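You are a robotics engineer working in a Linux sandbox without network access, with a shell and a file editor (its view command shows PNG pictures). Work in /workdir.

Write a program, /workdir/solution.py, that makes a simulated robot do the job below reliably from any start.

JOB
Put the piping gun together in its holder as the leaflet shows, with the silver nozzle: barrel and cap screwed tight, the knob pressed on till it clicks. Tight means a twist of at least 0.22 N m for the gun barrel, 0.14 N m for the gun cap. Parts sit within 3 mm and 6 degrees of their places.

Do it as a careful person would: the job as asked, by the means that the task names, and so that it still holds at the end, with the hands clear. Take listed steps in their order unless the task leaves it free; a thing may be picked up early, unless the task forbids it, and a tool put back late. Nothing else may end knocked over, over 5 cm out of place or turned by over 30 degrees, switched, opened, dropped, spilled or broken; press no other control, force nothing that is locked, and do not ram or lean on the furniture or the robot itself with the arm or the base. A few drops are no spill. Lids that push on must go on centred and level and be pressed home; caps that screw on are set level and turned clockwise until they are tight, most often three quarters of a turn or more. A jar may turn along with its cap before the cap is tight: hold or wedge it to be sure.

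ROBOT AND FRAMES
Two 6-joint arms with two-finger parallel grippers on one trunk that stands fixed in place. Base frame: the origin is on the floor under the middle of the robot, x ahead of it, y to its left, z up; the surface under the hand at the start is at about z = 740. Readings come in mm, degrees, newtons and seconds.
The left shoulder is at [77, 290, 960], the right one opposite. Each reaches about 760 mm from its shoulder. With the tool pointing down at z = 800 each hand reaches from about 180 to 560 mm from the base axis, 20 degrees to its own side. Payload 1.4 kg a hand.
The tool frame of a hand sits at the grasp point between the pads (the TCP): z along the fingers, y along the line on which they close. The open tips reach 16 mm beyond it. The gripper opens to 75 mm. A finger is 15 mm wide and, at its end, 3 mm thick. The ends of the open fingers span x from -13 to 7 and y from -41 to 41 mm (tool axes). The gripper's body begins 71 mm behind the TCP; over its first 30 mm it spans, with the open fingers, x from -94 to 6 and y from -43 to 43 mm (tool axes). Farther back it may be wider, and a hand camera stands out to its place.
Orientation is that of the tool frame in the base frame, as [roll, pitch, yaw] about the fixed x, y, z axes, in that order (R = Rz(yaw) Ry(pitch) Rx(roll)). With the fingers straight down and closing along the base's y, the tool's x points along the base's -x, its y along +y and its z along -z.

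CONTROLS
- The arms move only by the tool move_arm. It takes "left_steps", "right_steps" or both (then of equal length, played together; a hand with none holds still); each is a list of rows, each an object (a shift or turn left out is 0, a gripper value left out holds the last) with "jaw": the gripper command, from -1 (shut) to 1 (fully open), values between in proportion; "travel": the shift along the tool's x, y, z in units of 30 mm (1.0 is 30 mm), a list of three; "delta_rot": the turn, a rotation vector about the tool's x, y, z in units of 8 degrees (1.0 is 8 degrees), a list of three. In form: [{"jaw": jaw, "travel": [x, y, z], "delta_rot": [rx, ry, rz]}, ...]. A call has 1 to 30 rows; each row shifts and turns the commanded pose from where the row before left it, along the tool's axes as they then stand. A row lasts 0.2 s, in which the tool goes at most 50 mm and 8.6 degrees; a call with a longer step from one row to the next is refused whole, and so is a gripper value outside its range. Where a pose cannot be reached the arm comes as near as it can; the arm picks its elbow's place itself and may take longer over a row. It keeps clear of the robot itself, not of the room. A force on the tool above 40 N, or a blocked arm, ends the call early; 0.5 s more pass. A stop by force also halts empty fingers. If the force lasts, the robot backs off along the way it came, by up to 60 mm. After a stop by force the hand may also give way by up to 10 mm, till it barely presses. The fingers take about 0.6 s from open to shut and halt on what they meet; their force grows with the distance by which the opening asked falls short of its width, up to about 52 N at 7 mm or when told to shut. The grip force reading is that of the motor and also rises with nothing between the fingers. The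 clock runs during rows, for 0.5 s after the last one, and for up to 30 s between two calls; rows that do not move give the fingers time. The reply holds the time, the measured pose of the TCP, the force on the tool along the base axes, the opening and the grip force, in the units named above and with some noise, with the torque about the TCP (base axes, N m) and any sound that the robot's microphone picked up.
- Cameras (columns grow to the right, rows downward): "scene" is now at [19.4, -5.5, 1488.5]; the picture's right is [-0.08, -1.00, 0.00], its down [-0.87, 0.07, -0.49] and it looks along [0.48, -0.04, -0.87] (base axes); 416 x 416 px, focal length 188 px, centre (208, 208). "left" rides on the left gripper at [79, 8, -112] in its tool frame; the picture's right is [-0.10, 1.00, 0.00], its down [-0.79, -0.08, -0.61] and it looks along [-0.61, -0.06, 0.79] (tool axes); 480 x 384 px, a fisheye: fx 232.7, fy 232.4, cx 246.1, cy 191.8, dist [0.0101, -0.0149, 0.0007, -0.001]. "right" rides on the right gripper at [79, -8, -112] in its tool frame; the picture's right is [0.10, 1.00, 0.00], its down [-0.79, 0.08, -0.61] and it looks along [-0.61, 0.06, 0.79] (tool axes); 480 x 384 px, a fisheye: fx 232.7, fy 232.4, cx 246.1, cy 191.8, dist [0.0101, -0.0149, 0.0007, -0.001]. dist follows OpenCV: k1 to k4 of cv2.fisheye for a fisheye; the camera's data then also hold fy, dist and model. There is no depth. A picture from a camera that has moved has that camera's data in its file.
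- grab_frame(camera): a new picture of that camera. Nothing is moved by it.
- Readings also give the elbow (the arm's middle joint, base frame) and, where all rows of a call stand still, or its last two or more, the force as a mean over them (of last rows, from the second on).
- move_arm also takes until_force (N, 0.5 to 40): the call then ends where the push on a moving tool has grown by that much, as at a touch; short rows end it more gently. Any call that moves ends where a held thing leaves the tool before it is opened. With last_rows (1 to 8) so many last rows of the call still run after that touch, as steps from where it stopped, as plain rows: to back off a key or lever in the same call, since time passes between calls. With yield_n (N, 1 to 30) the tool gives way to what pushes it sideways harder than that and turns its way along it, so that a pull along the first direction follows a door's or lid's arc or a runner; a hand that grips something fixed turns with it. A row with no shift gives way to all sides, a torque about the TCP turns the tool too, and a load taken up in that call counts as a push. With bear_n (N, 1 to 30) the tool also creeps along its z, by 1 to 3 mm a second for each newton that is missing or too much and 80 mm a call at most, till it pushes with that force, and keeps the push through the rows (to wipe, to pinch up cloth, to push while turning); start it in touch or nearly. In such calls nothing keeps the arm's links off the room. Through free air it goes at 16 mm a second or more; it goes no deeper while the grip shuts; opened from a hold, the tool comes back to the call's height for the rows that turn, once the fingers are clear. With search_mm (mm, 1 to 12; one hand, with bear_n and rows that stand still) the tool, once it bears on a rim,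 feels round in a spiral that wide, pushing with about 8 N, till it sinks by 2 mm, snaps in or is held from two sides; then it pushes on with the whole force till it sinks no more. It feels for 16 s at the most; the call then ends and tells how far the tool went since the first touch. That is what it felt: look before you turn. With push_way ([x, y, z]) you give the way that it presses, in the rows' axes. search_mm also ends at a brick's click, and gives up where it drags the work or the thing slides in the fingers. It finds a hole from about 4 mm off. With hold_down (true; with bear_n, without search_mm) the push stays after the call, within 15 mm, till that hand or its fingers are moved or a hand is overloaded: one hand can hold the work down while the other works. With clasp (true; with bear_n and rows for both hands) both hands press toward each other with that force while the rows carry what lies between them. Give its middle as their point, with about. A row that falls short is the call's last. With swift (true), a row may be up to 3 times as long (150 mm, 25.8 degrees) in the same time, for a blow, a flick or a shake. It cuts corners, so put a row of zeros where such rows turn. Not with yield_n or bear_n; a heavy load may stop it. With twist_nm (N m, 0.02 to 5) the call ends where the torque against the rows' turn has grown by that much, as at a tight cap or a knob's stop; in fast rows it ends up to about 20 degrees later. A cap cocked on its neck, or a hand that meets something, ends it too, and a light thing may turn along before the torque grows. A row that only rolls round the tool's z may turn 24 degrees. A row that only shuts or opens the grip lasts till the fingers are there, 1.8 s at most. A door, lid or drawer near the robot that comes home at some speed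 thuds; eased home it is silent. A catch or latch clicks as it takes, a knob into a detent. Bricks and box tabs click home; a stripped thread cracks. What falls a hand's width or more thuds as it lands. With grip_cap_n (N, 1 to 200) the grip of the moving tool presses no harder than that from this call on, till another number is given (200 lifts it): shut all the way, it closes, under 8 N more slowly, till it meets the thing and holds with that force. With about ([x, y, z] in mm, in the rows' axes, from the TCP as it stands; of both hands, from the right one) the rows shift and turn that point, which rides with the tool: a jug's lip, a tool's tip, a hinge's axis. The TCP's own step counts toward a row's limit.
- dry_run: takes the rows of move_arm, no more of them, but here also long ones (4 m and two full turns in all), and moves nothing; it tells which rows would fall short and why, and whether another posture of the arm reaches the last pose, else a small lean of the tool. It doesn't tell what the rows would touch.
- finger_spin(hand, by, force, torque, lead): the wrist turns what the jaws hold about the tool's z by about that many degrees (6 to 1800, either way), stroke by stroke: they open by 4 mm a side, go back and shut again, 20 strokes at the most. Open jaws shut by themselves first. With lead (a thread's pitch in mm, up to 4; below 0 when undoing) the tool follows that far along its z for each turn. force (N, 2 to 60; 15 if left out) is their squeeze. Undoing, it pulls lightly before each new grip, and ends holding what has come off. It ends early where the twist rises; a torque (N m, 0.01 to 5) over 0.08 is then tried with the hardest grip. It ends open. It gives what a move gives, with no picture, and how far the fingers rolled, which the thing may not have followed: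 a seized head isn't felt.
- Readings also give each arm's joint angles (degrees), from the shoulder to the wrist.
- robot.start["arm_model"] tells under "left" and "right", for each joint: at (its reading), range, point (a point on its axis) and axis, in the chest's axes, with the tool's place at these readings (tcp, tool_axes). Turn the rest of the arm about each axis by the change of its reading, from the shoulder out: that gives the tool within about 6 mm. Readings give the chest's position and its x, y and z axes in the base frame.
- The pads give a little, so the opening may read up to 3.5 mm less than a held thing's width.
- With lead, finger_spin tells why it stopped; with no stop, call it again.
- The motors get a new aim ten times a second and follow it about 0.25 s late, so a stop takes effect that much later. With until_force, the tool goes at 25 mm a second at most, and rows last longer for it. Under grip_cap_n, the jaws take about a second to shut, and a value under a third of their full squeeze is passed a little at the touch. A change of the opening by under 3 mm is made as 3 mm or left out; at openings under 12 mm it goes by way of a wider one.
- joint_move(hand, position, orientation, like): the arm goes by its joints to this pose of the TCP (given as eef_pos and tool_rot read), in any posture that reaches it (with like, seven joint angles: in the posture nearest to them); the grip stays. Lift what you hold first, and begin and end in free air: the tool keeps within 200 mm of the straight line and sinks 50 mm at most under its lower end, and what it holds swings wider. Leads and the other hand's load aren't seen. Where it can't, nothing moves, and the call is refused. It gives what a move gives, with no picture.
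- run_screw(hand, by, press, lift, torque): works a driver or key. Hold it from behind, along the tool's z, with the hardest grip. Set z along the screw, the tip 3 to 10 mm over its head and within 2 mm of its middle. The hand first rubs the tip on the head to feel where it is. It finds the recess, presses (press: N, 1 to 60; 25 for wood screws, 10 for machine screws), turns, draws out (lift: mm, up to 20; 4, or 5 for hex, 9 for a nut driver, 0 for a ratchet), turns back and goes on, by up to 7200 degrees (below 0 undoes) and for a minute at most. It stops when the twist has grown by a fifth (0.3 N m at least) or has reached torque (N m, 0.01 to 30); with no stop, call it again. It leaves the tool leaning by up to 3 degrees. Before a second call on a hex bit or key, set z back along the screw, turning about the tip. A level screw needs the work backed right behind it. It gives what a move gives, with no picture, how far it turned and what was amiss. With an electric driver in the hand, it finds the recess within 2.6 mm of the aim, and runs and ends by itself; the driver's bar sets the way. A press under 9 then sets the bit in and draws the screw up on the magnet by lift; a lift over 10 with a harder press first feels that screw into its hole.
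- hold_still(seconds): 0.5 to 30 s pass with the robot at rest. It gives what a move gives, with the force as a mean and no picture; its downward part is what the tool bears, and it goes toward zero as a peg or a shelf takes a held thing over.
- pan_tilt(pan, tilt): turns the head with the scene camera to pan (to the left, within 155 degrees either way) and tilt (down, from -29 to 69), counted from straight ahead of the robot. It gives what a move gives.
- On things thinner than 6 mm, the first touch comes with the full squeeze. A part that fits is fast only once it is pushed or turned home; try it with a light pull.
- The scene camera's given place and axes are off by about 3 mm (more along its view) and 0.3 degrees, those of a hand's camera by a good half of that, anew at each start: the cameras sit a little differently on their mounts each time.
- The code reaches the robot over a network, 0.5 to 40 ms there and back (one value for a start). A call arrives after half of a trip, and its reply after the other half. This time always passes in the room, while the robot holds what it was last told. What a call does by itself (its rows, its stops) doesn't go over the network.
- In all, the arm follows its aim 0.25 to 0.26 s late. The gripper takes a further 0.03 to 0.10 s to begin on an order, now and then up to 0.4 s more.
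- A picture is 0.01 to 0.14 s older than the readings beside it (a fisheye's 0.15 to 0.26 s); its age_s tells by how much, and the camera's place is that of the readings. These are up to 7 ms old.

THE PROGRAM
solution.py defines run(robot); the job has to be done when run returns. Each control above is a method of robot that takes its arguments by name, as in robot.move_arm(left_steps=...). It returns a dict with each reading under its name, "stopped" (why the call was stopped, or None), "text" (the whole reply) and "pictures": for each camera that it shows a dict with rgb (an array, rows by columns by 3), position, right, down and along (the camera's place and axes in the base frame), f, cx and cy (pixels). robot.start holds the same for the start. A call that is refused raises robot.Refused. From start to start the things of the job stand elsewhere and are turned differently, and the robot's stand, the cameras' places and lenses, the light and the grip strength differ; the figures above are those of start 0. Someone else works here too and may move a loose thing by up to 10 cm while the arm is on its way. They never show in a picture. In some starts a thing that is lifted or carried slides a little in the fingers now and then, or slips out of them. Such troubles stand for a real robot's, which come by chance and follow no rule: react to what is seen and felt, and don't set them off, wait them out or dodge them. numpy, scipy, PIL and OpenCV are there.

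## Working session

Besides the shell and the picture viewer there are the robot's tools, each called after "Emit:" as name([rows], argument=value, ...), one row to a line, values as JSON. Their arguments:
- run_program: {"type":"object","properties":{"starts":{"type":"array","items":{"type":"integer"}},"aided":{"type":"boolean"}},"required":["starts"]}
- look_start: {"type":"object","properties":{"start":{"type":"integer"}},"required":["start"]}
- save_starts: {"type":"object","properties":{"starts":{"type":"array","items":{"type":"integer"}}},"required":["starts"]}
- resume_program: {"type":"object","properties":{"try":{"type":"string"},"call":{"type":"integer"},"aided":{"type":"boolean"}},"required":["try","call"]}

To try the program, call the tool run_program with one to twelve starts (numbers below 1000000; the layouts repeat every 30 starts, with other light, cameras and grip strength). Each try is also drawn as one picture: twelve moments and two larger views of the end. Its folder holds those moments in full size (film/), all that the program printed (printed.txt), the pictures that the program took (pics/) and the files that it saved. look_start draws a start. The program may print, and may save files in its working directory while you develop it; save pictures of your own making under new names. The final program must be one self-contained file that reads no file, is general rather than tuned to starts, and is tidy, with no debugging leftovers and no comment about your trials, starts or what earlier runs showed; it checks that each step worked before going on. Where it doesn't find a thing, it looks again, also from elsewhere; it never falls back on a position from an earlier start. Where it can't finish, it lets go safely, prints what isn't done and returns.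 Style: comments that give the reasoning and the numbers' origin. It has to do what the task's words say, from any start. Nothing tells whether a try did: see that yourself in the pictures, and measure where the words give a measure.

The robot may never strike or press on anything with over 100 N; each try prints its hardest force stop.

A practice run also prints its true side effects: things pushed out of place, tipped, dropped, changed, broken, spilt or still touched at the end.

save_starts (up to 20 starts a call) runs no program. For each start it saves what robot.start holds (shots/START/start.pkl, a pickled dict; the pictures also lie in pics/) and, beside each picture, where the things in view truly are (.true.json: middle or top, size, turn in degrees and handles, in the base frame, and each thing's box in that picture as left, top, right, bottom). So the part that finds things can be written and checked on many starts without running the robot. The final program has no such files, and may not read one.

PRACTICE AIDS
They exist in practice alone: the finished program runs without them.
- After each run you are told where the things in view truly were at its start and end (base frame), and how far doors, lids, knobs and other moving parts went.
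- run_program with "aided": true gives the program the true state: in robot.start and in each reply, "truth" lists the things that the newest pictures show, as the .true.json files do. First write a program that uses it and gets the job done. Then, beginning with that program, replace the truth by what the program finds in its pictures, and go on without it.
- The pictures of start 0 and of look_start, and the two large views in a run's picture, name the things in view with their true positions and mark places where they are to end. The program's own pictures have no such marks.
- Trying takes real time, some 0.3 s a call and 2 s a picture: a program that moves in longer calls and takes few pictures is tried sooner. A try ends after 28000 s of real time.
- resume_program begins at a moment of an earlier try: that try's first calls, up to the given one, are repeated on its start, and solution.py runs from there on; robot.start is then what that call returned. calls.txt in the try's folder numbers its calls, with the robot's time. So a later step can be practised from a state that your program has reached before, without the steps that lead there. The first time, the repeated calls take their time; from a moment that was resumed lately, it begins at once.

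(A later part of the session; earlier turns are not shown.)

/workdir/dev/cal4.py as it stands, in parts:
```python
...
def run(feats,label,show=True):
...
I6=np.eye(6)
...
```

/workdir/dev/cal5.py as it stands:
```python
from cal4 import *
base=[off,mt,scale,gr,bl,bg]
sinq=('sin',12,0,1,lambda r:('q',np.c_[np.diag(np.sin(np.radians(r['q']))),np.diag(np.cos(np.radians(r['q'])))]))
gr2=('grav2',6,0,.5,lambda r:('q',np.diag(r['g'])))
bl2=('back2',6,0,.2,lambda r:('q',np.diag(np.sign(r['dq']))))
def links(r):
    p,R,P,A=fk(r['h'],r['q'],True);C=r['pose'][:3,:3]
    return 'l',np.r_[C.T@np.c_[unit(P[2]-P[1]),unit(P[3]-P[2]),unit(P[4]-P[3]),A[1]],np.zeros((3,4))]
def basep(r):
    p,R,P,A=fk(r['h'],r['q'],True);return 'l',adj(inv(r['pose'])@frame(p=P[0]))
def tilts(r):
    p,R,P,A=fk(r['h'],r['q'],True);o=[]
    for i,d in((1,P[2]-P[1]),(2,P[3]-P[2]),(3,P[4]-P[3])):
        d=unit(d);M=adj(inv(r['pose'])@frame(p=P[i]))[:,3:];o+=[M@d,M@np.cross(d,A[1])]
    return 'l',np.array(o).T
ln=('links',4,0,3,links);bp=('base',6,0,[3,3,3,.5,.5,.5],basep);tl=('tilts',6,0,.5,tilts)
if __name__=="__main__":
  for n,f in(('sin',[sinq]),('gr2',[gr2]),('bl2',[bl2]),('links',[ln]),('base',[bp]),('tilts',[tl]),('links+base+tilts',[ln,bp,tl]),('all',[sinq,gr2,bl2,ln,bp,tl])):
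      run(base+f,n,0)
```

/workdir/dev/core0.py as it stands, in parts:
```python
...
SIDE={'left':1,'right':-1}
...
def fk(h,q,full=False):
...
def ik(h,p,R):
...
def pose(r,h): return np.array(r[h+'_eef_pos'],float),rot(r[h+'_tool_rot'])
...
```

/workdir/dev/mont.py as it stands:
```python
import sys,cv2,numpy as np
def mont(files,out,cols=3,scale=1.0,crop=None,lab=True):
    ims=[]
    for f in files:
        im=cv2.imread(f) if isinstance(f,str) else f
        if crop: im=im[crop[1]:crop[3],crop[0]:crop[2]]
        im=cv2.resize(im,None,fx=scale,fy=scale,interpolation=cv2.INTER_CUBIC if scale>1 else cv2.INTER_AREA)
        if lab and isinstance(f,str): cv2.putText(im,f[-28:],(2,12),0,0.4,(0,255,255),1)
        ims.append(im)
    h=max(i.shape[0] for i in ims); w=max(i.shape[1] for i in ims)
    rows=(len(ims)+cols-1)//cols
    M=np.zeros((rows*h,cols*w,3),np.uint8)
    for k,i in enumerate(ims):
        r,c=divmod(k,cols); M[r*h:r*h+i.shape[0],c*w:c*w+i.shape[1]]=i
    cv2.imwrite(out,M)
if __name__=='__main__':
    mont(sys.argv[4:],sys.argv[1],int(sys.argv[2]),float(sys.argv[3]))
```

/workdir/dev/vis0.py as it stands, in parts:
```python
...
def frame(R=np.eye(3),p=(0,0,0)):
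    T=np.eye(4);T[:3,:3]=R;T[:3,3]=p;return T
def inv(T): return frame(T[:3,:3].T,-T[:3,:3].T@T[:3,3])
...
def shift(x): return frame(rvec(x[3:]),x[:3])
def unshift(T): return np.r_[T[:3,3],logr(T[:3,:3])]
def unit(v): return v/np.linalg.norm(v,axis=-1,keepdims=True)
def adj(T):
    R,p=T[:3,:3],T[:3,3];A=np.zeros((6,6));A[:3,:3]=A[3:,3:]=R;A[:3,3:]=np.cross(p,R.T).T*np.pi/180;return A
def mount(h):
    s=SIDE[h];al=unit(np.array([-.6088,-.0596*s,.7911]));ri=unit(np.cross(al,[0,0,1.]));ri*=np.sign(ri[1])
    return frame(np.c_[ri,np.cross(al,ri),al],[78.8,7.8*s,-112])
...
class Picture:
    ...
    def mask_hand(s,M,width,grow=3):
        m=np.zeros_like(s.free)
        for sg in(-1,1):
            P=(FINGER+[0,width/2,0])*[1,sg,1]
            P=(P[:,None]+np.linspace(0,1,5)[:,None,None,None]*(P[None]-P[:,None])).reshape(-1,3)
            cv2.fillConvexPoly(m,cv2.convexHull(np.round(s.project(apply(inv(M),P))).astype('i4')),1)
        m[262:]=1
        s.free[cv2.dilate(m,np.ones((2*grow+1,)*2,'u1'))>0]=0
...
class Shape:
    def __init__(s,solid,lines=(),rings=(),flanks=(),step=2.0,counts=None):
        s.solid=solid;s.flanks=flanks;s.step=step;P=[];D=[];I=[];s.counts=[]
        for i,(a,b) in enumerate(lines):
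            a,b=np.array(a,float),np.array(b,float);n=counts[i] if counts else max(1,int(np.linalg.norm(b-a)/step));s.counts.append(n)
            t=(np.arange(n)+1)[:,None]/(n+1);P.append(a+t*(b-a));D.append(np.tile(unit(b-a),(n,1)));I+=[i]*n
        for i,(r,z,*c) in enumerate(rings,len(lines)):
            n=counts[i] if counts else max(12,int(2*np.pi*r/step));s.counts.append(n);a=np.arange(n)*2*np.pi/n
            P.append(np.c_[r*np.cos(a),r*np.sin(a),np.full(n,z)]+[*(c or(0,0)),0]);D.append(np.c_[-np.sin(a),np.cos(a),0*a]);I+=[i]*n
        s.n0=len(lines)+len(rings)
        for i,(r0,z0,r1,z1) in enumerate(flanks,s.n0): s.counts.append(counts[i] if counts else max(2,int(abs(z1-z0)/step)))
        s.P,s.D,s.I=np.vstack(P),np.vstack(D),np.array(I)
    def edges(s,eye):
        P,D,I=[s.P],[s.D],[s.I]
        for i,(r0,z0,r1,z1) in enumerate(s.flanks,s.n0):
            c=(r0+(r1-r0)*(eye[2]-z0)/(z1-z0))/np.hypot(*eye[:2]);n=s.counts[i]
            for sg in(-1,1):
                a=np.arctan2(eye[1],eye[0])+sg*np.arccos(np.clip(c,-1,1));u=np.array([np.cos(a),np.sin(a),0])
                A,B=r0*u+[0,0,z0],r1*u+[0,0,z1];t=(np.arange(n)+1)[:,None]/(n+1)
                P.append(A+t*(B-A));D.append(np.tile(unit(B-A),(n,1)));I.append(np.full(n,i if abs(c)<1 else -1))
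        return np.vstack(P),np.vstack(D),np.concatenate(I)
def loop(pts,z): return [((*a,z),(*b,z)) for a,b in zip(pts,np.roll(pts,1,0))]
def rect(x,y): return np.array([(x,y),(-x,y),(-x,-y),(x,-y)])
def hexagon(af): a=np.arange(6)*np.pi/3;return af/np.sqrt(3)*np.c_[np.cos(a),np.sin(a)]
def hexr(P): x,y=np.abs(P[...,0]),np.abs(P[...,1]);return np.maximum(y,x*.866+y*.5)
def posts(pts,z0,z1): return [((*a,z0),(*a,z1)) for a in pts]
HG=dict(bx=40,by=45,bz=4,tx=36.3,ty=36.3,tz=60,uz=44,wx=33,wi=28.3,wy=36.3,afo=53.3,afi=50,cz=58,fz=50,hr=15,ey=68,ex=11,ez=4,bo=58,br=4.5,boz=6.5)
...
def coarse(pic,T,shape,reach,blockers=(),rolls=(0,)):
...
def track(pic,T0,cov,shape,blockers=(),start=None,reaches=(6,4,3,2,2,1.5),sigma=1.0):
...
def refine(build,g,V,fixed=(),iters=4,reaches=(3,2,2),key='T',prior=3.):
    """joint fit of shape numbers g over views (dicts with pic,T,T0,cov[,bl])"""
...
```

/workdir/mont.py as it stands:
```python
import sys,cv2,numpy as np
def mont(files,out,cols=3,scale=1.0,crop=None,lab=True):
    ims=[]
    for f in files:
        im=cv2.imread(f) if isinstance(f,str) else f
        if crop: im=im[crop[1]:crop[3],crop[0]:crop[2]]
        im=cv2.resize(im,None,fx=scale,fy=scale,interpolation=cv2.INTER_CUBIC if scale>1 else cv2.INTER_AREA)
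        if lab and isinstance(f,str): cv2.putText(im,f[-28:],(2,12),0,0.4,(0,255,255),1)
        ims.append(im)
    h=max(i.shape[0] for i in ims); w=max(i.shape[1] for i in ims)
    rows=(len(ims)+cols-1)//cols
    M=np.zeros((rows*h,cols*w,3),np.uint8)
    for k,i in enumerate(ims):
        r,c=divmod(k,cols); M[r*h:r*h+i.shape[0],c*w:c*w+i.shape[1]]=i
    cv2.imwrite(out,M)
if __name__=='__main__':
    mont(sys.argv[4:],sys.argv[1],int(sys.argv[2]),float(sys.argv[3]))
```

```bash
cd /workdir; python3 - <<'E'
import sys;sys.path.insert(0,'dev')
from vis0 import *
for h in SIDE:
    A=[];K=[]
    for n in range(30):
        d=pickle.load(open(f'shots/{n}/start.pkl','rb'));p=Picture(d['pictures'][h]);pp,R=pose(d,h)
        A.append(unshift(inv(mount(h))@inv(frame(R,pp))@p.pose));K.append(np.r_[p.f,p.c,p.k*100,p.d['age_s']])
    A=np.array(A);print(h,A.mean(0),A.std(0),abs(A).max(0));print(np.min(K,0),np.max(K,0))
    print(A[:4])
S=[]
for n in range(30):
    d=pickle.load(open(f'shots/{n}/start.pkl','rb'));s=d['pictures']['scene']
    print(n,d['left_eef_pos'],np.round(d['left_tool_rot']),d['right_eef_pos'],np.round(d['right_tool_rot']),d['head pan, tilt'],s['position'],s['f'])
E
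```

```text
left [ 0.06  0.43 -0.9  -0.03 -0.01  0.  ] [0.46 0.41 0.36 0.05 0.06 0.05] [0.95 1.26 1.73 0.11 0.14 0.11]
[232.7  232.4  245.6  191.3    1.01  -1.49   0.07  -0.1    0.16] [232.7  232.4  245.6  191.3    1.01  -1.49   0.07  -0.1    0.25]
[[-0.95  0.43 -0.74 -0.11  0.06 -0.  ]
 [-0.32  0.81 -0.38 -0.1   0.    0.02]
 [ 0.51  0.24 -1.09 -0.03 -0.12 -0.01]
 [ 0.57  0.84 -0.5  -0.06  0.08 -0.01]]
right [ 0.05 -0.46  0.09 -0.02 -0.    0.01] [0.44 0.38 0.26 0.04 0.04 0.05] [1.02 1.53 0.83 0.09 0.1  0.11]
[232.7  232.4  245.6  191.3    1.01  -1.49   0.07  -0.1    0.16] [232.7  232.4  245.6  191.3    1.01  -1.49   0.07  -0.1    0.25]
[[ 0.11  0.19  0.48 -0.09  0.   -0.  ]
 [ 0.62 -0.23  0.23 -0.09  0.02 -0.01]
 [-0.04 -0.81 -0.11 -0.04 -0.07  0.07]
 [ 0.5  -0.74 -0.09 -0.03  0.03 -0.02]]
0 [304.3, 136.7, 979.3] [-180.   -0.  180.] [307.2, -122.6, 978.7] [-180.   -1. -180.] [-4.8, 60.9] [  19.4   -5.5 1488.5] 188.0
1 [297.0, 150.2, 979.5] [-180.   -0.  180.] [260.4, -84.2, 1016.6] [-180.    0. -180.] [8.1, 63.8] [  15.5    8.8 1485.3] 167.1
2 [272.0, 447.0, 978.5] [180.   0. 180.] [295.2, -157.1, 978.7] [ 180.   -0. -180.] [14.1, 56.0] [  22.9   17.3 1494.4] 206.8
3 [320.1, 232.8, 1012.7] [ 180.    0. -180.] [290.2, -416.0, 976.1] [-179.   -0. -180.] [8.7, 61.5] [  18.1    9.9 1487.8] 200.2
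4 [314.9, 114.0, 979.3] [ 180.    0. -180.] [300.0, -146.0, 1001.4] [ 180.    0. -180.] [-6.0, 59.0] [  21.4   -7.  1490.7] 192.4
5 [291.5, 264.4, 1015.1] [-180.   -0.  180.] [299.6, -394.8, 974.8] [-180.   -0. -180.] [15.7, 63.3] [  14.4   17.  1485.8] 157.4
6 [307.8, 130.8, 979.0] [180.   0. 180.] [305.9, -140.8, 981.3] [ 180.    1. -180.] [2.3, 54.8] [  26.2    2.8 1495.8] 168.0
7 [267.9, 56.6, 979.9] [-180.    0.  180.] [232.4, -493.1, 978.5] [-179.    0.  180.] [-14.5, 65.7] [  12.   -15.  1483.3] 170.3
8 [272.0, -15.5, 980.6] [-180.    0.  180.] [274.8, -282.2, 979.1] [-180.   -0. -180.] [-24.1, 62.3] [  12.4  -26.1 1487. ] 187.2
9 [338.1, 204.5, 975.9] [-180.   -0. -180.] [293.7, -414.4, 975.2] [-179.    0.  180.] [10.3, 60.4] [  19.1   11.8 1489.1] 209.4
10 [289.6, 422.7, 978.2] [ 179.    0. -180.] [295.8, -157.8, 978.0] [180.   0. 180.] [-0.1, 55.0] [  26.1   -0.  1495.6] 196.6
11 [267.0, 58.7, 980.0] [-180.    0.  180.] [231.7, -494.1, 979.5] [-179.    0. -180.] [-2.8, 61.4] [  18.9   -3.2 1487.9] 207.6
12 [271.5, 449.8, 1003.7] [ 179.    0. -180.] [303.0, -142.6, 979.1] [-180.    0. -180.] [-2.9, 65.1] [  14.4   -3.1 1483.9] 199.6
13 [266.2, 58.1, 979.4] [-180.   -0.  180.] [323.1, -229.2, 979.2] [180.   1. 180.] [-16.5, 59.0] [  19.1  -19.3 1490.8] 175.8
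14 [295.8, 154.6, 1011.6] [-180.   -0. -180.] [308.5, -134.3, 981.4] [ 180.    1. -180.] [12.3, 62.4] [  16.4   13.6 1486.9] 164.5
15 [265.2, 456.5, 1025.5] [ 179.    0. -180.] [302.9, -146.1, 981.4] [ 180.    1. -180.] [-9.6, 64.3] [  14.8  -10.3 1484.8] 184.3
16 [309.1, 245.5, 1031.3] [-180.    0. -180.] [296.5, -402.5, 975.2] [-179.   -0.  180.] [4.5, 65.2] [  14.2    4.6 1483.7] 192.4
17 [304.3, 137.5, 979.0] [-180.    0.  180.] [298.1, -151.4, 979.0] [180.   0. 180.] [-5.7, 60.2] [  20.1   -6.5 1489.3] 160.6
18 [292.4, 264.2, 1003.1] [-180.    0.  180.] [304.7, -382.9, 976.6] [-179.   -0.  180.] [6.2, 55.9] [  24.8    7.7 1494.5] 205.0
19 [260.7, 80.3, 1000.4] [-180.   -0.  180.] [331.9, -213.6, 978.9] [180.   0. 180.] [8.5, 62.6] [  16.9    9.4 1486.6] 180.1
20 [260.5, 82.8, 1002.8] [179.  -0. 180.] [312.8, -240.3, 1008.1] [ 180.    0. -180.] [-18.2, 61.4] [  15.7  -20.3 1487.9] 211.8
21 [319.4, 102.0, 978.4] [ 180.    0. -180.] [333.9, -210.1, 978.8] [180.  -0. 180.] [-8.9, 60.6] [  19.1  -10.2 1488.9] 209.6
22 [264.5, 66.1, 1000.5] [-180.   -0. -180.] [235.5, -491.2, 977.1] [-179.    0.  180.] [-5.4, 63.7] [  16.    -5.8 1485.4] 188.1
23 [313.5, 111.4, 978.9] [-180.   -0.  180.] [299.7, -146.9, 978.8] [ 180.    0. -180.] [-1.3, 64.2] [  15.6   -1.3 1484.9] 158.8
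24 [294.0, 157.6, 999.5] [-180.   -0.  180.] [309.7, -121.9, 978.9] [ 180.   -0. -180.] [6.9, 59.0] [  21.3    8.2 1490.7] 185.0
25 [307.2, 131.8, 1011.6] [180.   0. 180.] [272.9, -444.4, 976.1] [-179.   -0.  180.] [4.0, 63.7] [  16.1    4.4 1485.4] 186.4
26 [299.0, 148.3, 1027.3] [-180.   -0.  180.] [310.2, -121.2, 978.7] [180.  -0. 180.] [-5.6, 60.5] [  19.7   -6.5 1489. ] 205.1
27 [271.5, 36.6, 979.9] [-180.    0.  180.] [313.9, -235.2, 979.3] [ 180.   -1. -180.] [-16.3, 60.5] [  17.5  -18.5 1489. ] 165.7
28 [310.9, 365.3, 975.1] [ 179.   -0. -180.] [175.5, -531.4, 1012.5] [-179.    0.  180.] [-14.9, 67.6] [   9.4  -14.7 1481.3] 213.4
29 [327.0, 222.6, 979.1] [-179.    0. -180.] [296.1, -405.5, 976.5] [-179.   -0. -180.] [14.8, 67.9] [   9.2   14.5 1481. ] 208.8
```

```bash
cd /workdir; python3 - <<'E'
import re
s=open('dev/vis0.py').read()
s=s.replace("for i,(a,b) in enumerate(lines):","F=[]\n        for i,(a,b,*f) in enumerate(lines):")
s=s.replace("D.append(np.tile(unit(b-a),(n,1)));I+=[i]*n","D.append(np.tile(unit(b-a),(n,1)));I+=[i]*n;F.append(np.tile(f[0] if f else np.zeros(3),(n,1)))")
s=s.replace("+[*(c or(0,0)),0]);D.append(np.c_[-np.sin(a),np.cos(a),0*a]);I+=[i]*n","+[*(c if len(c)==2 else(0,0)),0]);D.append(np.c_[-np.sin(a),np.cos(a),0*a]);I+=[i]*n;F.append(np.c_[np.cos(a),np.sin(a),0*a]*(c[0] if len(c)==1 else 0))")
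s=s.replace("s.P,s.D,s.I=np.vstack(P),np.vstack(D),np.array(I)","s.P,s.D,s.I,s.F=np.vstack(P),np.vstack(D),np.array(I),np.vstack(F)")
s=s.replace("P,D,I=[s.P],[s.D],[s.I]","P,D,I=[s.P],[s.D],[np.where(((eye-s.P)*s.F).sum(1)<0,-1,s.I)]")
a=s.index("HG=dict");b=s.index("MARCH=")
s=s[:a]+'''HG=dict(bx=40,by=45,bz=4,tx=36,ty=36,tz=58,uz=43,wx=33.7,wi=27.3,wy=34.7,afo=54,afi=50.1,cz=56,fz=49,hr=15.75,ey=67,ex=12,ez=4,bo=57,br=4.5,boz=6.5)
def plate(lines,z0,z1):
    L=[]
    for (a,b),o in lines:
        o=np.array([*o,0.]);L+=[((*a,z0),(*b,z0),o),((*a,z1),(*b,z1),-o)]
    return L
def holder(g,counts=None):
    bx,by,bz,tx,ty,tz,uz,wx,wi,wy,afo,afi,cz,fz,hr,ey,ex,ez,bo,br,boz=[g[k] for k in HG]
    def solid(P,e=.5):
        x,y,z=np.abs(P[...,0]),np.abs(P[...,1]),P[...,2]
        top=(x<tx-e)&(y<ty-e)&(z<tz-e)&(z>uz+e)&(np.hypot(x,y)>hr+e)&((z<fz-e)|(hexr(P)>afi/2+e+np.maximum(0,z-cz+e)))
        return top|(x<wx-e)&(y>wi+e)&(y<wy-e)&(z<uz+1)|(z<bz-e)&((x<bx-e)&(y<by-e)|(x<ex-e)&(y<ey-e))
    L=loop(rect(tx,ty),tz)+posts(rect(tx,ty),uz,tz)+loop(hexagon(afo),tz)+loop(hexagon(afi),cz)+posts(rect(wx,wy),bz,uz)+posts(rect(wx,wi),bz,uz)
    for s in(-1,1):
        L+=[((s*tx,-ty,uz),(s*tx,ty,uz))]
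        L+=plate([(((s*bx,-by),(s*bx,by)),(s,0)),(((ex,s*by),(bx,s*by)),(0,s)),(((-ex,s*by),(-bx,s*by)),(0,s))],0,bz)
        L+=plate([(((-ex,s*ey),(ex,s*ey)),(0,s)),(((ex,s*by),(ex,s*ey)),(1,0)),(((-ex,s*by),(-ex,s*ey)),(-1,0))],0,ez)
    return Shape(solid,L,[(hr,fz),(hr,uz),(br,boz,0,bo),(br,boz,0,-bo)],counts=counts)
'''+s[b:]
open('dev/vis0.py','w').write(s)
E
cat > dev/cal2.py <<'E'
from vis0 import *
V=pickle.load(open('dev/V2.pkl','rb'))
sh=holder(HG)
for v in V:
    T=v['T'].copy();T[:3,3]*=.985;v['T']=T@frame(p=[0,0,-1])
    v['T'],v['info'],v['score'],v['m']=track(v['pic'],v['T0'],v['cov'],sh,start=v['T'],reaches=(4,3,2))
g=refine(holder,HG,V[::2],fixed=('bo',),iters=10)
sh=holder(g)
for v in V: v['T'],v['info'],v['score'],v['m']=track(v['pic'],v['T0'],v['cov'],sh,start=v['T'],reaches=(4,3,2,2,1.5))
pickle.dump(V,open('dev/V3.pkl','wb'));pickle.dump(g,open('dev/g.pkl','wb'))
E
python3 dev/cal2.py | tail -2; sed -i 's/V2.pkl/V3.pkl/; s/<.55/<.58/' dev/cal3.py; python3 dev/cal3.py >/dev/null; cat > dev/cal6.py <<'E'
from cal5 import *
bp=('base',3,0,[10,10,10],lambda r:('l',basep(r)[1][:,:3]))
off=('off',6,0,[.5,.5,.5,3,1,4],lambda r:('q',I6))
run([off,mt,scale,bp],'x',0)
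run([off,mt,scale,gr,bp],'x',0)
run([off,mt,scale,gr,bl,bp],'x',0)
run([off,mt,scale,gr,bl,bl2,bg,bp],'x',0)
run([off,mt,scale,gr,gr2,bl,bg,bp],'x',0)
run([off,mt,scale,gr,bl,bg,bp,tl],'x',0)
x,idx,E=run([off,mt,scale,gr,bl,bg,bp],'x',1)
E
python3 dev/cal6.py | cut -c1-150
```

```text
8 0.763 102 {'bx': 39.74, 'by': 44.75, 'bz': 3.7, 'tx': 35.97, 'ty': 35.93, 'tz': 57.7, 'uz': 42.88, 'wx': 33.71, 'wi': 27.26, 'wy': 34.66, 'afo': 53.91, 'afi': 50.03, 'cz': 55.56, 'fz': 48.75, 'hr': 15.72, 'ey': 66.95, 'ex': 12.19, 'ez': 2.95, 'bo': 57.0, 'br': 4.46, 'boz': 6.38}
9 0.763 102 {'bx': 39.74, 'by': 44.75, 'bz': 3.7, 'tx': 35.97, 'ty': 35.93, 'tz': 57.7, 'uz': 42.88, 'wx': 33.71, 'wi': 27.26, 'wy': 34.66, 'afo': 53.91, 'afi': 50.03, 'cz': 55.56, 'fz': 48.74, 'hr': 15.72, 'ey': 66.95, 'ex': 12.19, 'ez': 2.95, 'bo': 57.0, 'br': 4.46, 'boz': 6.38}
x median chi 12.6 sd at holder [0.84 0.92 0.81 0.16 0.15 0.26] max [23.74 17.55 25.41  2.68  8.46  0.8 ]
x median chi 11.6 sd at holder [0.75 0.93 0.78 0.16 0.14 0.26] max [24.73 18.1  25.56  2.74  8.34  0.79]
x median chi 8.3 sd at holder [0.5  0.56 0.79 0.15 0.14 0.2 ] max [24.49 18.47 25.75  2.69  8.32  0.85]
x median chi 7.9 sd at holder [0.46 0.54 0.74 0.15 0.14 0.19] max [24.51 18.85 26.06  2.8   8.22  0.79]
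x median chi 8.2 sd at holder [0.47 0.51 0.74 0.15 0.14 0.19] max [24.51 18.76 25.88  2.75  8.24  0.87]
x median chi 5.8 sd at holder [0.51 0.6  0.83 0.15 0.13 0.1 ] max [24.3  18.7  25.76  2.73  8.21  0.59]
x median chi 8.3 sd at holder [0.49 0.5  0.79 0.15 0.14 0.21] max [24.41 18.7  25.73  2.73  8.26  0.85]
   off (0, 'left') [-0.49  0.26 -0.51 -0.24 -0.51 -4.4 ] +- [0.08 0.2  0.21 0.12 0.03 0.21]
   off (0, 'right') [-0.24 -0.05 -0.39 -3.02 -0.41  2.25] +- [0.07 0.2  0.22 0.14 0.04 0.21]
   off (3, 'left') [-0.44 -0.19  0.09  1.24 -0.71 -0.86] +- [0.07 0.19 0.21 0.12 0.03 0.21]
   off (3, 'right') [-0.16  0.53 -0.44  1.11  0.67  4.32] +- [0.07 0.2  0.21 0.11 0.04 0.21]
   off (10, 'left') [-0.18  0.03  0.26 -2.48  0.41 -5.94] +- [0.09 0.21 0.21 0.12 0.04 0.21]
   off (10, 'right') [-0.77 -0.2   0.14  4.92 -0.16 -3.99] +- [0.08 0.21 0.22 0.14 0.04 0.21]
   off (22, 'left') [-0.68 -0.16  0.46  0.82 -0.52  1.77] +- [0.09 0.2  0.22 0.13 0.05 0.21]
   off (22, 'right') [ 0.18 -0.27  0.33  1.4   0.98  1.23] +- [0.08 0.2  0.21 0.1  0.03 0.21]
   mount (0, 'left') [ 0.07  1.11 -1.29 -0.03 -0.07 -0.04] +- [0.44 0.4  0.28 0.03 0.12 0.16]
   mount (0, 'right') [ 1.89 -1.45  0.71 -0.04  0.02 -0.03] +- [0.45 0.4  0.25 0.04 0.13 0.16]
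   mount (3, 'left') [-0.56 -0.08  1.92 -0.1   0.06  0.07] +- [0.44 0.29 0.26 0.03 0.12 0.16]
   mount (3, 'right') [ 0.26 -0.39 -0.41  0.03  0.01  0.01] +- [0.44 0.38 0.25 0.04 0.12 0.16]
   mount (10, 'left') [-1.32  0.08 -1.04 -0.03 -0.05  0.01] +- [0.45 0.39 0.3  0.04 0.12 0.16]
   mount (10, 'right') [ 1.06 -1.19 -0.91  0.08  0.09  0.03] +- [0.45 0.35 0.27 0.04 0.12 0.16]
   mount (22, 'left') [ 1.    0.85 -0.8   0.01 -0.08 -0.1 ] +- [0.46 0.39 0.32 0.05 0.13 0.16]
   mount (22, 'right') [ 1.36 -0.09  0.05  0.24  0.17  0.1 ] +- [0.44 0.37 0.24 0.03 0.12 0.16]
   scale None [-0.08  2.06  6.78  0.32] +- [0.08 1.75 1.7  1.77]
   grav None [ 0.    0.04  0.09  0.3  -0.01  0.  ] +- [1.   0.01 0.03 0.04 0.12 1.  ]
   back None [-0.12 -0.03  0.01  0.02 -0.04 -0.06] +- [0.01 0.01 0.01 0.01 0.01 0.01]
   gsign None [ 0.   -0.12 -0.21  0.08  0.11  0.03] +- [1.   0.21 0.25 0.02 0.03 0.22]
   base (0, 'left') [-4.74 -8.86 -0.7 ] +- [1.83 1.75 1.99]
   base (0, 'right') [-15.69 -10.26   2.61] +- [1.82 1.75 1.96]
   base (3, 'left') [ 3.46 -7.09 -2.37] +- [1.8  1.75 1.92]
   base (3, 'right') [ 2.17 -9.66  1.09] +- [1.83 1.74 1.95]
   base (10, 'left') [ -7.92 -11.67   2.84] +- [1.82 1.77 2.02]
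   base (10, 'right') [17.88 -3.09 -2.37] +- [1.85 1.77 2.06]
   base (22, 'left') [ 3.   -5.58 -1.63] +- [1.84 1.78 1.97]
   base (22, 'right') [ 6.07 -7.06 -0.75] +- [1.81 1.75 1.92]
```

```bash
cd /workdir; cat > dev/cal6.py <<'E'
from cal5 import *
bp=('base',3,0,[10,10,10],lambda r:('l',basep(r)[1][:,:3]))
br=('baser',2,0,1,lambda r:('l',basep(r)[1][:,3:5]))
brs=('baser',2,1,1,lambda r:('l',basep(r)[1][:,3:5]))
def wr(r):
    p,R=fk(r['h'],r['q']);return 'l',adj(inv(r['pose'])@frame(p=p))[:,3:]
wro=('wrot',3,0,1,wr);wros=('wrot',3,1,1,wr)
def tt(r): return 'l',adj(inv(mount(r['h'])))[:,:3]
ttr=('tooltrans',3,0,10,tt)
def comp(r):
    p,R=fk(r['h'],r['q']);B=r['J'].copy();o=np.zeros((6,6))
    for j in range(6): o[3:,j]=B[3:,j];o[:3,j]=np.cross(B[3:,j]*np.pi/180,-inv(mount(r['h']))[:3,3])
    return 'l',o
cm=('rotonly',6,0,2,comp)
off=('off',6,0,[.5,.5,.5,3,1,4],lambda r:('q',I6))
B=[off,mt,scale,gr,bl,bg,bp]
for n,f in(('br',[br]),('brs',[brs]),('wro',[wro]),('wros',[wros]),('ttr',[ttr]),('cm',[cm]),('br+wro',[br,wro]),('br+tl',[br,tl]),('sin',[sinq])):
    x,idx,E=run(B+f,n,0)
    for (name,k),s in idx.items():
        if name==f[-1][0] and n in('br','brs','wro','wros'):print('    ',k,x[s])
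E
python3 dev/cal6.py | cut -c1-150
```

```text
br median chi 3.1 sd at holder [0.4  0.35 0.37 0.07 0.09 0.1 ] max [24.23 18.27 25.47  2.81  8.23  0.47]
     (0, 'left') [ 0.22 -0.95]
     (0, 'right') [-0.03 -0.45]
     (3, 'left') [ 0.09 -0.78]
     (3, 'right') [-0.02 -0.86]
     (10, 'left') [ 0.29 -0.81]
     (10, 'right') [-0.09 -0.83]
     (22, 'left') [ 0.35 -1.84]
     (22, 'right') [ 0.13 -1.08]
brs median chi 4.0 sd at holder [0.38 0.33 0.45 0.08 0.1  0.12] max [24.15 18.03 25.52  2.78  8.37  0.61]
     None [ 0.23 -1.13]
wro median chi 5.5 sd at holder [0.55 0.44 0.59 0.1  0.11 0.11] max [24.25 18.84 25.89  2.76  8.25  0.53]
     (0, 'left') [ 0.45 -0.51 -0.15]
     (0, 'right') [-0.06 -0.41 -0.11]
     (3, 'left') [ 0.28 -0.58 -0.24]
     (3, 'right') [-0.35 -0.54  0.17]
     (10, 'left') [ 0.67 -0.35 -0.23]
     (10, 'right') [-0.33 -0.5   0.23]
     (22, 'left') [ 0.49 -1.67 -0.66]
     (22, 'right') [-0.18 -0.78  0.07]
wros median chi 6.0 sd at holder [0.59 0.44 0.73 0.09 0.11 0.11] max [24.33 18.26 26.09  2.77  8.31  0.68]
     None [ 0.16 -0.91 -0.1 ]
ttr median chi 8.3 sd at holder [0.48 0.5  0.79 0.15 0.14 0.21] max [24.39 18.7  25.73  2.73  8.26  0.85]
cm median chi 6.7 sd at holder [0.49 0.52 0.55 0.13 0.13 0.2 ] max [23.88 19.13 25.8   2.8   8.2   0.85]
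br+wro median chi 3.0 sd at holder [0.39 0.37 0.33 0.08 0.09 0.1 ] max [24.28 18.25 25.63  2.8   8.21  0.51]
br+tl median chi 3.0 sd at holder [0.37 0.34 0.34 0.08 0.1  0.1 ] max [24.41 18.19 25.51  2.77  8.14  0.51]
sin median chi 7.6 sd at holder [0.46 0.52 0.8  0.14 0.13 0.17] max [24.74 19.16 26.13  2.78  8.34  0.73]
```

```bash
cd /workdir; cat > dev/cal6.py <<'E'
from cal5 import *
bp=('base',5,0,[10,10,10,1,1],lambda r:('l',basep(r)[1][:,:5]))
off=('off',6,0,[.5,.5,.5,3,1,4],lambda r:('q',I6))
def lever(r):
    p,R,P,A=fk(r['h'],r['q'],True);c=p+R@[-40,0,-90];return 'q',np.diag((A*np.cross(c-P,[0,0,-1])).sum(1)/100)
lv=('lever',6,1,1,lever);lv2=('lever2',6,0,.1,lever)
B=[off,mt,bp]
for n,f in(('none',[]),('lv',[lv]),('lv bl',[lv,bl]),('lv bl bg',[lv,bl,bg]),('lv bl lv2',[lv,bl,lv2]),('lv bl bl2',[lv,bl,bl2])):
    x,idx,E=run(B+f,n,0)
    for (name,k),s in idx.items():
        if k is None or name in('back2',):print('    ',name,k,x[s])
E
python3 dev/cal6.py | cut -c1-150
```

```text
none median chi 8.6 sd at holder [0.84 0.88 0.49 0.12 0.12 0.18] max [23.79 17.42 24.92  2.75  8.38  0.54]
lv median chi 7.0 sd at holder [0.8  0.87 0.48 0.1  0.11 0.19] max [24.42 17.67 25.1   2.82  8.29  0.49]
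     lever None [ 0.    0.11 -0.01  0.44  0.57  1.89]
lv bl median chi 3.5 sd at holder [0.46 0.4  0.41 0.08 0.1  0.1 ] max [24.39 18.09 25.28  2.77  8.3   0.49]
     lever None [ 0.    0.12 -0.    0.44  0.62 -0.2 ]
     back None [-0.13 -0.03 -0.02 -0.01 -0.05 -0.06]
lv bl bg median chi 3.2 sd at holder [0.41 0.37 0.37 0.08 0.09 0.1 ] max [24.16 18.21 25.23  2.8   8.23  0.48]
     lever None [ 0.    0.1  -0.02  0.35  0.35 -0.01]
     back None [-0.13 -0.03 -0.02 -0.   -0.05 -0.06]
     gsign None [ 0.    0.45  0.27  0.1   0.11 -0.06]
lv bl lv2 median chi 3.5 sd at holder [0.42 0.41 0.38 0.08 0.09 0.1 ] max [24.45 18.15 25.31  2.79  8.3   0.49]
     lever None [ 0.    0.11 -0.01  0.45  0.61 -0.22]
     back None [-0.13 -0.03 -0.02 -0.01 -0.05 -0.06]
lv bl bl2 median chi 3.4 sd at holder [0.42 0.36 0.39 0.08 0.09 0.11] max [24.49 18.13 25.41  2.79  8.29  0.49]
     lever None [ 0.    0.12 -0.    0.44  0.62 -0.17]
     back None [-0.13 -0.03 -0.02 -0.01 -0.05 -0.06]
     back2 (0, 'left') [0.03 0.02 0.03 0.02 0.01 0.02]
     back2 (0, 'right') [-0.    0.    0.02  0.02 -0.01 -0.01]
     back2 (3, 'left') [-0.01 -0.02 -0.03 -0.03 -0.03 -0.02]
     back2 (3, 'right') [-0.01  0.02  0.01 -0.   -0.01  0.02]
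     back2 (10, 'left') [ 0.   -0.01  0.    0.01  0.02 -0.01]
     back2 (10, 'right') [ 0.01 -0.01 -0.02 -0.02  0.    0.  ]
     back2 (22, 'left') [-0.01 -0.   -0.02 -0.02  0.01 -0.  ]
     back2 (22, 'right') [-0.    0.01  0.01  0.02  0.   -0.  ]
```

```bash
cd /workdir; python3 - <<'E'
import pickle,cv2,numpy as np
from mont import mont
L=[l for l in pickle.load(open('runs/005_start0/log.pkl','rb')) if 'cam' in l]
ims=[]
for i,c,g in ((0,(241,120),.8),(1,(241,122),.8),(2,(235,125),.8),(2,(385,55),1.2),(3,(245,145),.8),(11,(105,122),.8),(11,(230,145),1),(8,(58,85),1),(12,(240,122),.8),(10,(235,120),.8)):
    im=cv2.getRectSubPix(L[i]['pic']['rgb'][...,::-1].copy(),(100,100),c)
    im=(255*(im/255.)**g).astype('u1')
    im=cv2.resize(im,None,fx=3.4,fy=3.4,interpolation=cv2.INTER_CUBIC)[::-1,::-1];ims.append(im)
mont(ims,'v/a.png',5)
E
```

```text
(no output)
```

View /workdir/v/a.png

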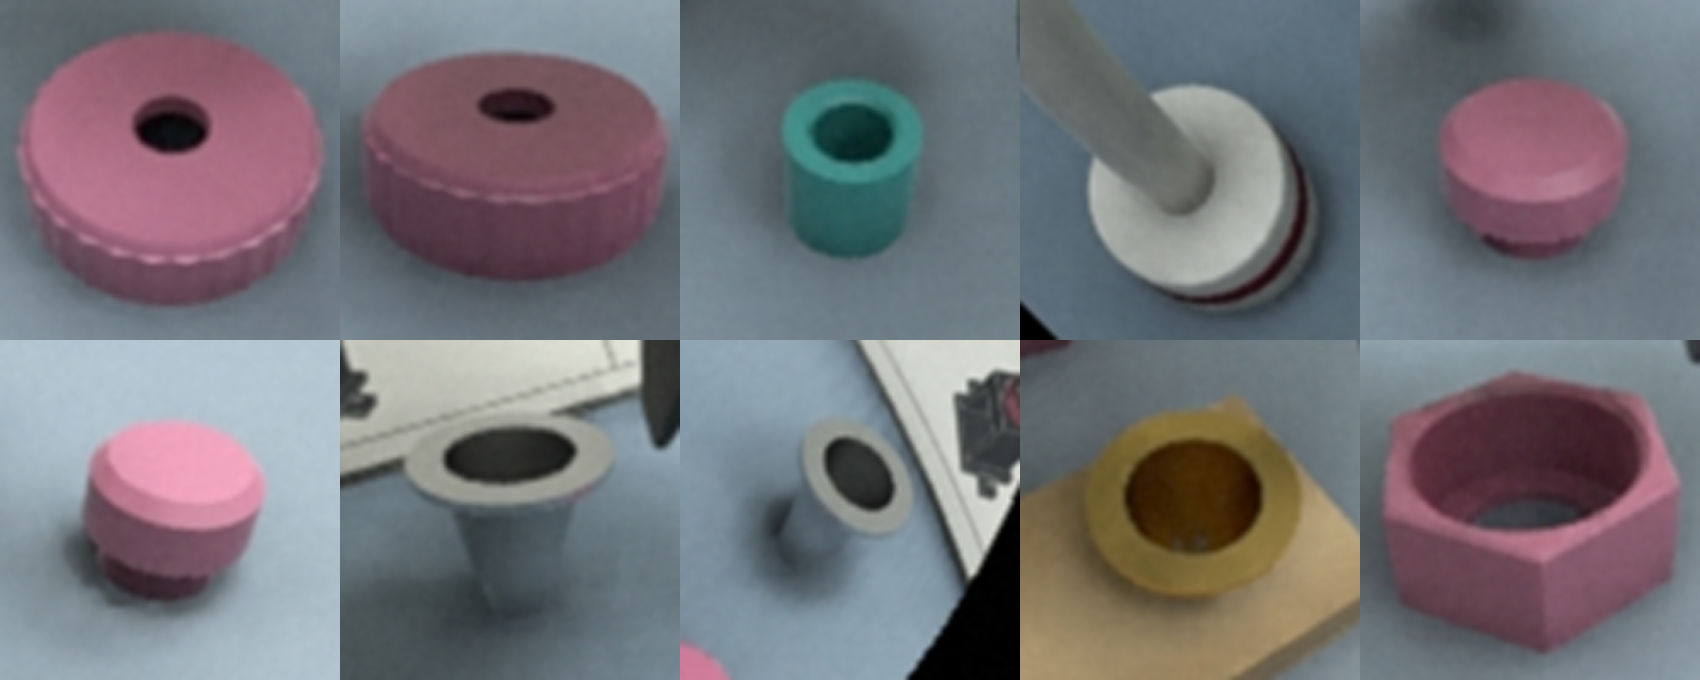

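```bash
cd /workdir; cat >> dev/vis0.py <<'E'
def lathe(profile,rings,flanks,lines=(),counts=None,step=1.5,extra=None):
    g=np.zeros((600,140),'u1');cv2.fillPoly(g,[np.round((np.array(profile,float)+[0,2])*4*16).astype('i4')],1,shift=4)
    g=cv2.erode(g,np.ones((5,5),'u1'),borderType=cv2.BORDER_REPLICATE)>0
    def solid(P):
        i=np.clip(((P[...,2]+2)*4+.5).astype(int),0,599);j=np.minimum((np.hypot(P[...,0],P[...,1])*4+.5).astype(int),139);o=g[i,j]
        return o if extra is None else o&extra(P)
    return Shape(solid,lines,rings,flanks,step,counts)
G0=dict(collar=dict(af=49,h=24,ro=21.8,ri=20.6,zi=22.8,lz=4,lr=15.5),
 nozzle=dict(r=19.5,h=34,t=32,ri=12.3,r1=13.5,r0=6.5),
 barrel=dict(r=20,h=90,b0=1.5,b1=20,b2=79,b3=88.5,g0=30,g1=70,ri0=14,ri1=17.5,re=19),
 plunger=dict(r=17,ph=10,rr=5.3,h=135,o0=3.5,o1=6.5,rt=4.3,zt=134),
 cap=dict(r=25.5,h=18,rt=23.5,zc=16,ri=6,zi=15),
 sleeve=dict(r=11.5,h=22,ri=7,rb=6,zb=21),
 knob=dict(r=17,h=23,rt=14,zc=20,zs=11,rs=10.5))
def collar(g,counts=None):
    af,h,ro,ri,zi,lz,lr=g.values();H=hexagon(af)
    return lathe([(lr,0),(30,0),(30,h),(ro,h),(ri,zi),(ri,lz),(lr,lz)],[(ro,h,1),(ri,zi,-1),(lr,lz,1),(lr,0,-1)],[],loop(H,0)+loop(H,h)+posts(H,0,h),counts,extra=lambda P:hexr(P)<af/2-.5)
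def nozzle(g,counts=None):
    r,h,t,ri,r1,r0=g.values()
    return lathe([(r0-1.5,0),(r0,0),(r1,t),(r,t),(r,h),(ri,h)],[(r,h),(r,t,1),(ri,h)],[(r0,0,r1,t)],counts=counts)
def barrel(g,counts=None):
    r,h,b0,b1,b2,b3,g0,g1,ri0,ri1,re=g.values()
    return lathe([(ri0,0),(r,0),(r,h),(ri1,h),(ri1,4),(ri0,4)],[(re,0,-1),(re,h,-1),(r,b0,1),(r,b1),(r,b2),(r,b3,1),(ri0,0),(ri1,h)],[(r,b0,r,b3)],counts=counts)
def plunger(g,counts=None):
    r,ph,rr,h,o0,o1,rt,zt=g.values()
    return lathe([(0,0),(r,0),(r,ph),(rr,ph),(rr,h),(0,h)],[(r,0),(r,ph),(r,o0),(r,o1),(rt,h,-1)],[(r,0,r,ph),(rr,ph,rr,zt)],counts=counts)
def cap(g,counts=None):
    r,h,rt,zc,ri,zi=g.values()
    return lathe([(21,0),(r,0),(r,zc),(rt,h),(ri,h),(ri,zi),(21,zi)],[(r,0),(rt,h,-1),(ri,h)],[(r,0,r,zc)],counts=counts)
def sleeve(g,counts=None):
    r,h,ri,rb,zb=g.values()
    return lathe([(rb,0),(r,0),(r,h),(ri,h),(rb,zb)],[(r,0),(r,h),(ri,h,1),(rb,zb,-1)],[(r,0,r,h)],counts=counts,step=1)
def knob(g,counts=None):
    r,h,rt,zc,zs,rs=g.values()
    return lathe([(0,0),(rs,0),(rs,zs),(r,zs),(r,zc),(rt,h),(0,h)],[(rs,0),(r,zs),(r,zc),(rt,h)],[(r,zs,r,zc),(rs,0,rs,zs)],counts=counts,step=1)
BUILD=dict(collar=collar,nozzle=nozzle,barrel=barrel,plunger=plunger,cap=cap,sleeve=sleeve,knob=knob)
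TRUE=dict(collar='gun collar',nozzle='round nozzle',barrel='gun barrel',plunger='gun plunger',cap='gun cap',sleeve='dose sleeve',knob='gun knob')
SAG=np.array([0,.11,0,.44,.6,0]);PLAY=np.array([.13,.03,.02,0,.05,.06])
class Model:
    SD=np.array([.5,.5,.5,3,1,4, 12,8,4,.4,.5,.3, 1.5,1.5,1.5,.15,.15,.15])
    def __init__(s,h,M): s.h=h;s.M=M;s.x=np.zeros(18);s.x[10]=-.8;s.x[1]=.5;s.P=np.diag(s.SD**2)
    def base(s): B=frame(p=[60,300*SIDE[s.h],960]);return B@shift(s.x[6:12])@inv(B)
    def bend(s,q):
        p,R,P,A=fk(s.h,q,True);return s.x[:6]+SAG*(A*np.cross(p+R@[-40,0,-90]-P,[0,0,-1])).sum(1)/100
    def camera(s,q):
        p,R,P,A=fk(s.h,q+s.bend(q),True);T=frame(R,p)@s.M@shift(s.x[12:]);Rc=T[:3,:3]
        J=np.c_[np.r_[Rc.T@np.cross(A,T[:3,3]-P).T*np.pi/180,Rc.T@A.T],adj(inv(T)@frame(p=P[0])),np.eye(6)]
        N=J[:,:6]@np.diag(np.array([.06,.04,.04,.08,.08,.06])**2)@J[:,:6].T+np.diag([.05]*3+[.002]*3)
        return s.base()@T,J,N
    def update(s,q,Tc,info):
        x0=s.x.copy()
        for _ in range(3):
            T,J,N=s.camera(q);e=unshift(inv(T)@Tc)+J@(s.x-x0);K=s.P@J.T@np.linalg.inv(J@s.P@J.T+N+np.linalg.inv(info+1e-4*np.eye(6)));s.x=x0+K@e
        s.P=s.P-K@J@s.P
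E
cat > dev/cal7.py <<'E'
from vis0 import *
from mont import mont
import json
g=pickle.load(open('dev/g.pkl','rb'));sh=holder(g)
ALL=[]
for st in (0,3,10,22):
    T={}
    for cc in ['scene','left','right']:
        for t in json.load(open(f'shots/{st}/pics/000_{cc}.true.json'))['things']: T[t['name']]=t
    d=pickle.load(open(f'shots/{st}/start.pkl','rb'))
    H=frame(p=np.array(T['nozzle block']['centre'])+[10,-190,-10])
    for h in SIDE:
        pp,R=pose(d,h);M=inv(frame(R,pp))@Picture(d['pictures'][h]).pose;m=Model(h,M)
        L=[l for l in pickle.load(open(f'runs/006_start{st}/log.pkl','rb')) if l.get('tag')=='holder' and l['cam']==h]
        if st==0:L+=[l for l in pickle.load(open(f'runs/005_start{st}/log.pkl','rb')) if l.get('cam')==h]
        qp=None;out=[];W=[]
        for l in L:
            pic=Picture(l['pic']);pic.mask_hand(M,75);Tt=pic.pose@inv(M);q=ik(h,Tt[:3,3],Tt[:3,:3]);qq=q-PLAY*np.sign(q-(q if qp is None else qp));qp=q
            Tc,J,N=m.camera(qq);T0=inv(Tc)@H;A=adj(inv(T0));cov=A@(J@m.P@J.T+N*4)@A.T
            v=dict(st=st,pic=pic,q=qq,H=H,T=T,h=h,tag=l['tag'],M=M);W.append(v)
            if l['tag']!='holder':continue
            T1=coarse(pic,T0,sh,44,rolls=(-6,-3,0,3,6)) if len(out)<2 else T0
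            Tn,info,sc,_=track(pic,T0,cov,sh,start=T1,reaches=(6,5,4,3,3,2,2,1.5) if len(out)<4 else (3,2,2,1.5))
            e=unshift(inv(T0@frame(p=[0,0,58]))@Tn@frame(p=[0,0,58]));out.append(np.r_[e,sc])
            if sc>.5:B=adj(inv(Tn));m.update(qq,H@inv(Tn),B.T@info@B*2)
        out=np.array(out);print(st,h,m.x);print('   pred err',out[:6,:3].round(1).tolist(),out[6:].std(0),out[:,6].min())
        for v in W:v['Tc']=m.camera(v['q'])[0];v['dm']=m.x[12:].copy();ALL.append(v)
pickle.dump(ALL,open('dev/ALL.pkl','wb'))
E
python3 dev/cal7.py
```

```text
0 left [-0.28  0.54 -0.5   0.08 -1.15 -4.1  -2.27 -0.8  -2.68  0.21 -0.91  0.1   0.28  1.3  -1.55 -0.05 -0.   -0.  ]
   pred err [[0.3, -5.6, 0.0], [-1.5, -0.2, -0.7], [0.5, -0.1, 0.4], [0.2, -0.3, 0.4], [0.7, -0.6, 0.2], [0.2, -0.0, -0.3]] [0.5  0.58 0.37 0.06 0.07 0.1  0.05] 0.7293716073036194
0 right [ -0.14   0.45  -0.28  -2.96  -0.7    2.43 -14.02  -3.64   1.83   0.07  -0.7   -0.05   1.55  -1.18   0.7   -0.05   0.02  -0.03]
   pred err [[7.6, -14.3, -2.5], [-0.9, 0.6, -0.5], [-0.8, 0.0, 0.0], [0.6, -1.1, -0.8], [-0.4, -1.9, -0.9], [-0.4, 1.7, 0.2]] [0.58 0.47 0.53 0.07 0.08 0.06 0.12] 0.22254103422164917
3 left [-0.17  0.3   0.26  1.25 -1.17 -0.56  6.16  1.1  -2.7   0.11 -0.88  0.06 -0.09  0.33  2.04 -0.04  0.07  0.06]
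   pred err [[1.4, -6.0, 1.7], [-1.2, 2.9, 0.0], [-0.4, 0.4, -0.5], [-1.1, -0.1, -0.2], [-0.8, 0.9, 0.2], [1.2, -1.6, 0.6]] [0.64 0.55 0.43 0.07 0.09 0.07 0.07] 0.5874575972557068
3 right [-0.1   0.66 -0.27  1.36  0.08  4.56  4.45 -3.41 -0.1  -0.1  -0.82 -0.03 -0.02 -0.16 -0.09 -0.   -0.02 -0.01]
   pred err [[1.9, 2.4, 2.5], [-0.1, -0.0, 0.1], [0.0, 0.5, 1.1], [-0.7, 0.5, 0.5], [-0.3, 0.1, -0.8], [-0.5, 0.4, 0.3]] [0.3  0.38 0.22 0.05 0.03 0.03 0.05] 0.587779700756073
10 left [-0.16  0.35  0.3  -2.19 -0.22 -5.7  -6.55 -3.75  0.57  0.12 -0.91  0.06 -1.21  0.2  -0.96 -0.04  0.    0.05]
   pred err [[0.2, 3.6, -3.3], [-2.6, -2.2, 0.9], [-0.6, 1.4, -0.5], [-0.7, 0.2, 0.0], [0.0, 0.4, 0.5], [-1.4, -1.7, 0.1]] [0.46 0.39 0.46 0.06 0.05 0.05 0.1 ] 0.3110877275466919
10 right [-0.49  0.48  0.36  4.87 -0.72 -3.75 20.64  3.16 -2.56 -0.11 -0.96 -0.18  1.   -1.24 -1.03  0.02  0.06  0.01]
   pred err [[19.0, 30.0, 23.9], [0.8, 2.9, 1.6], [-0.1, 5.3, -0.8], [-0.9, 2.8, 1.8], [-0.3, 0.7, 0.3], [-0.7, -0.4, -0.3]] [0.7  0.74 0.18 0.09 0.12 0.06 0.23] 0.08185482770204544
22 left [-0.39  0.7   0.46  0.85 -1.64  2.29  5.88  3.77 -2.5   0.44 -1.54  0.14  1.42  1.62 -0.88  0.09 -0.   -0.05]
   pred err [[-3.0, -6.0, 0.1], [-1.8, 1.9, 2.4], [1.1, -0.5, 1.1], [0.2, 0.3, -0.7], [1.1, 0.2, 0.5], [0.2, 0.5, -0.1]] [0.6  0.42 0.33 0.04 0.09 0.07 0.04] 0.7370169758796692
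22 right [ 0.2   0.37  0.57  1.49  0.45  1.49  9.09 -1.22 -1.26  0.21 -1.09  0.07  1.49 -0.08  0.04  0.25  0.09  0.04]
   pred err [[-1.7, 3.9, 0.4], [1.8, 2.2, 1.1], [-0.8, -0.4, -0.5], [0.6, -0.9, -0.2], [-0.1, 1.4, 0.9], [-0.5, -0.3, 0.3]] [0.48 0.62 0.38 0.09 0.1  0.05 0.03] 0.7245160937309265
```

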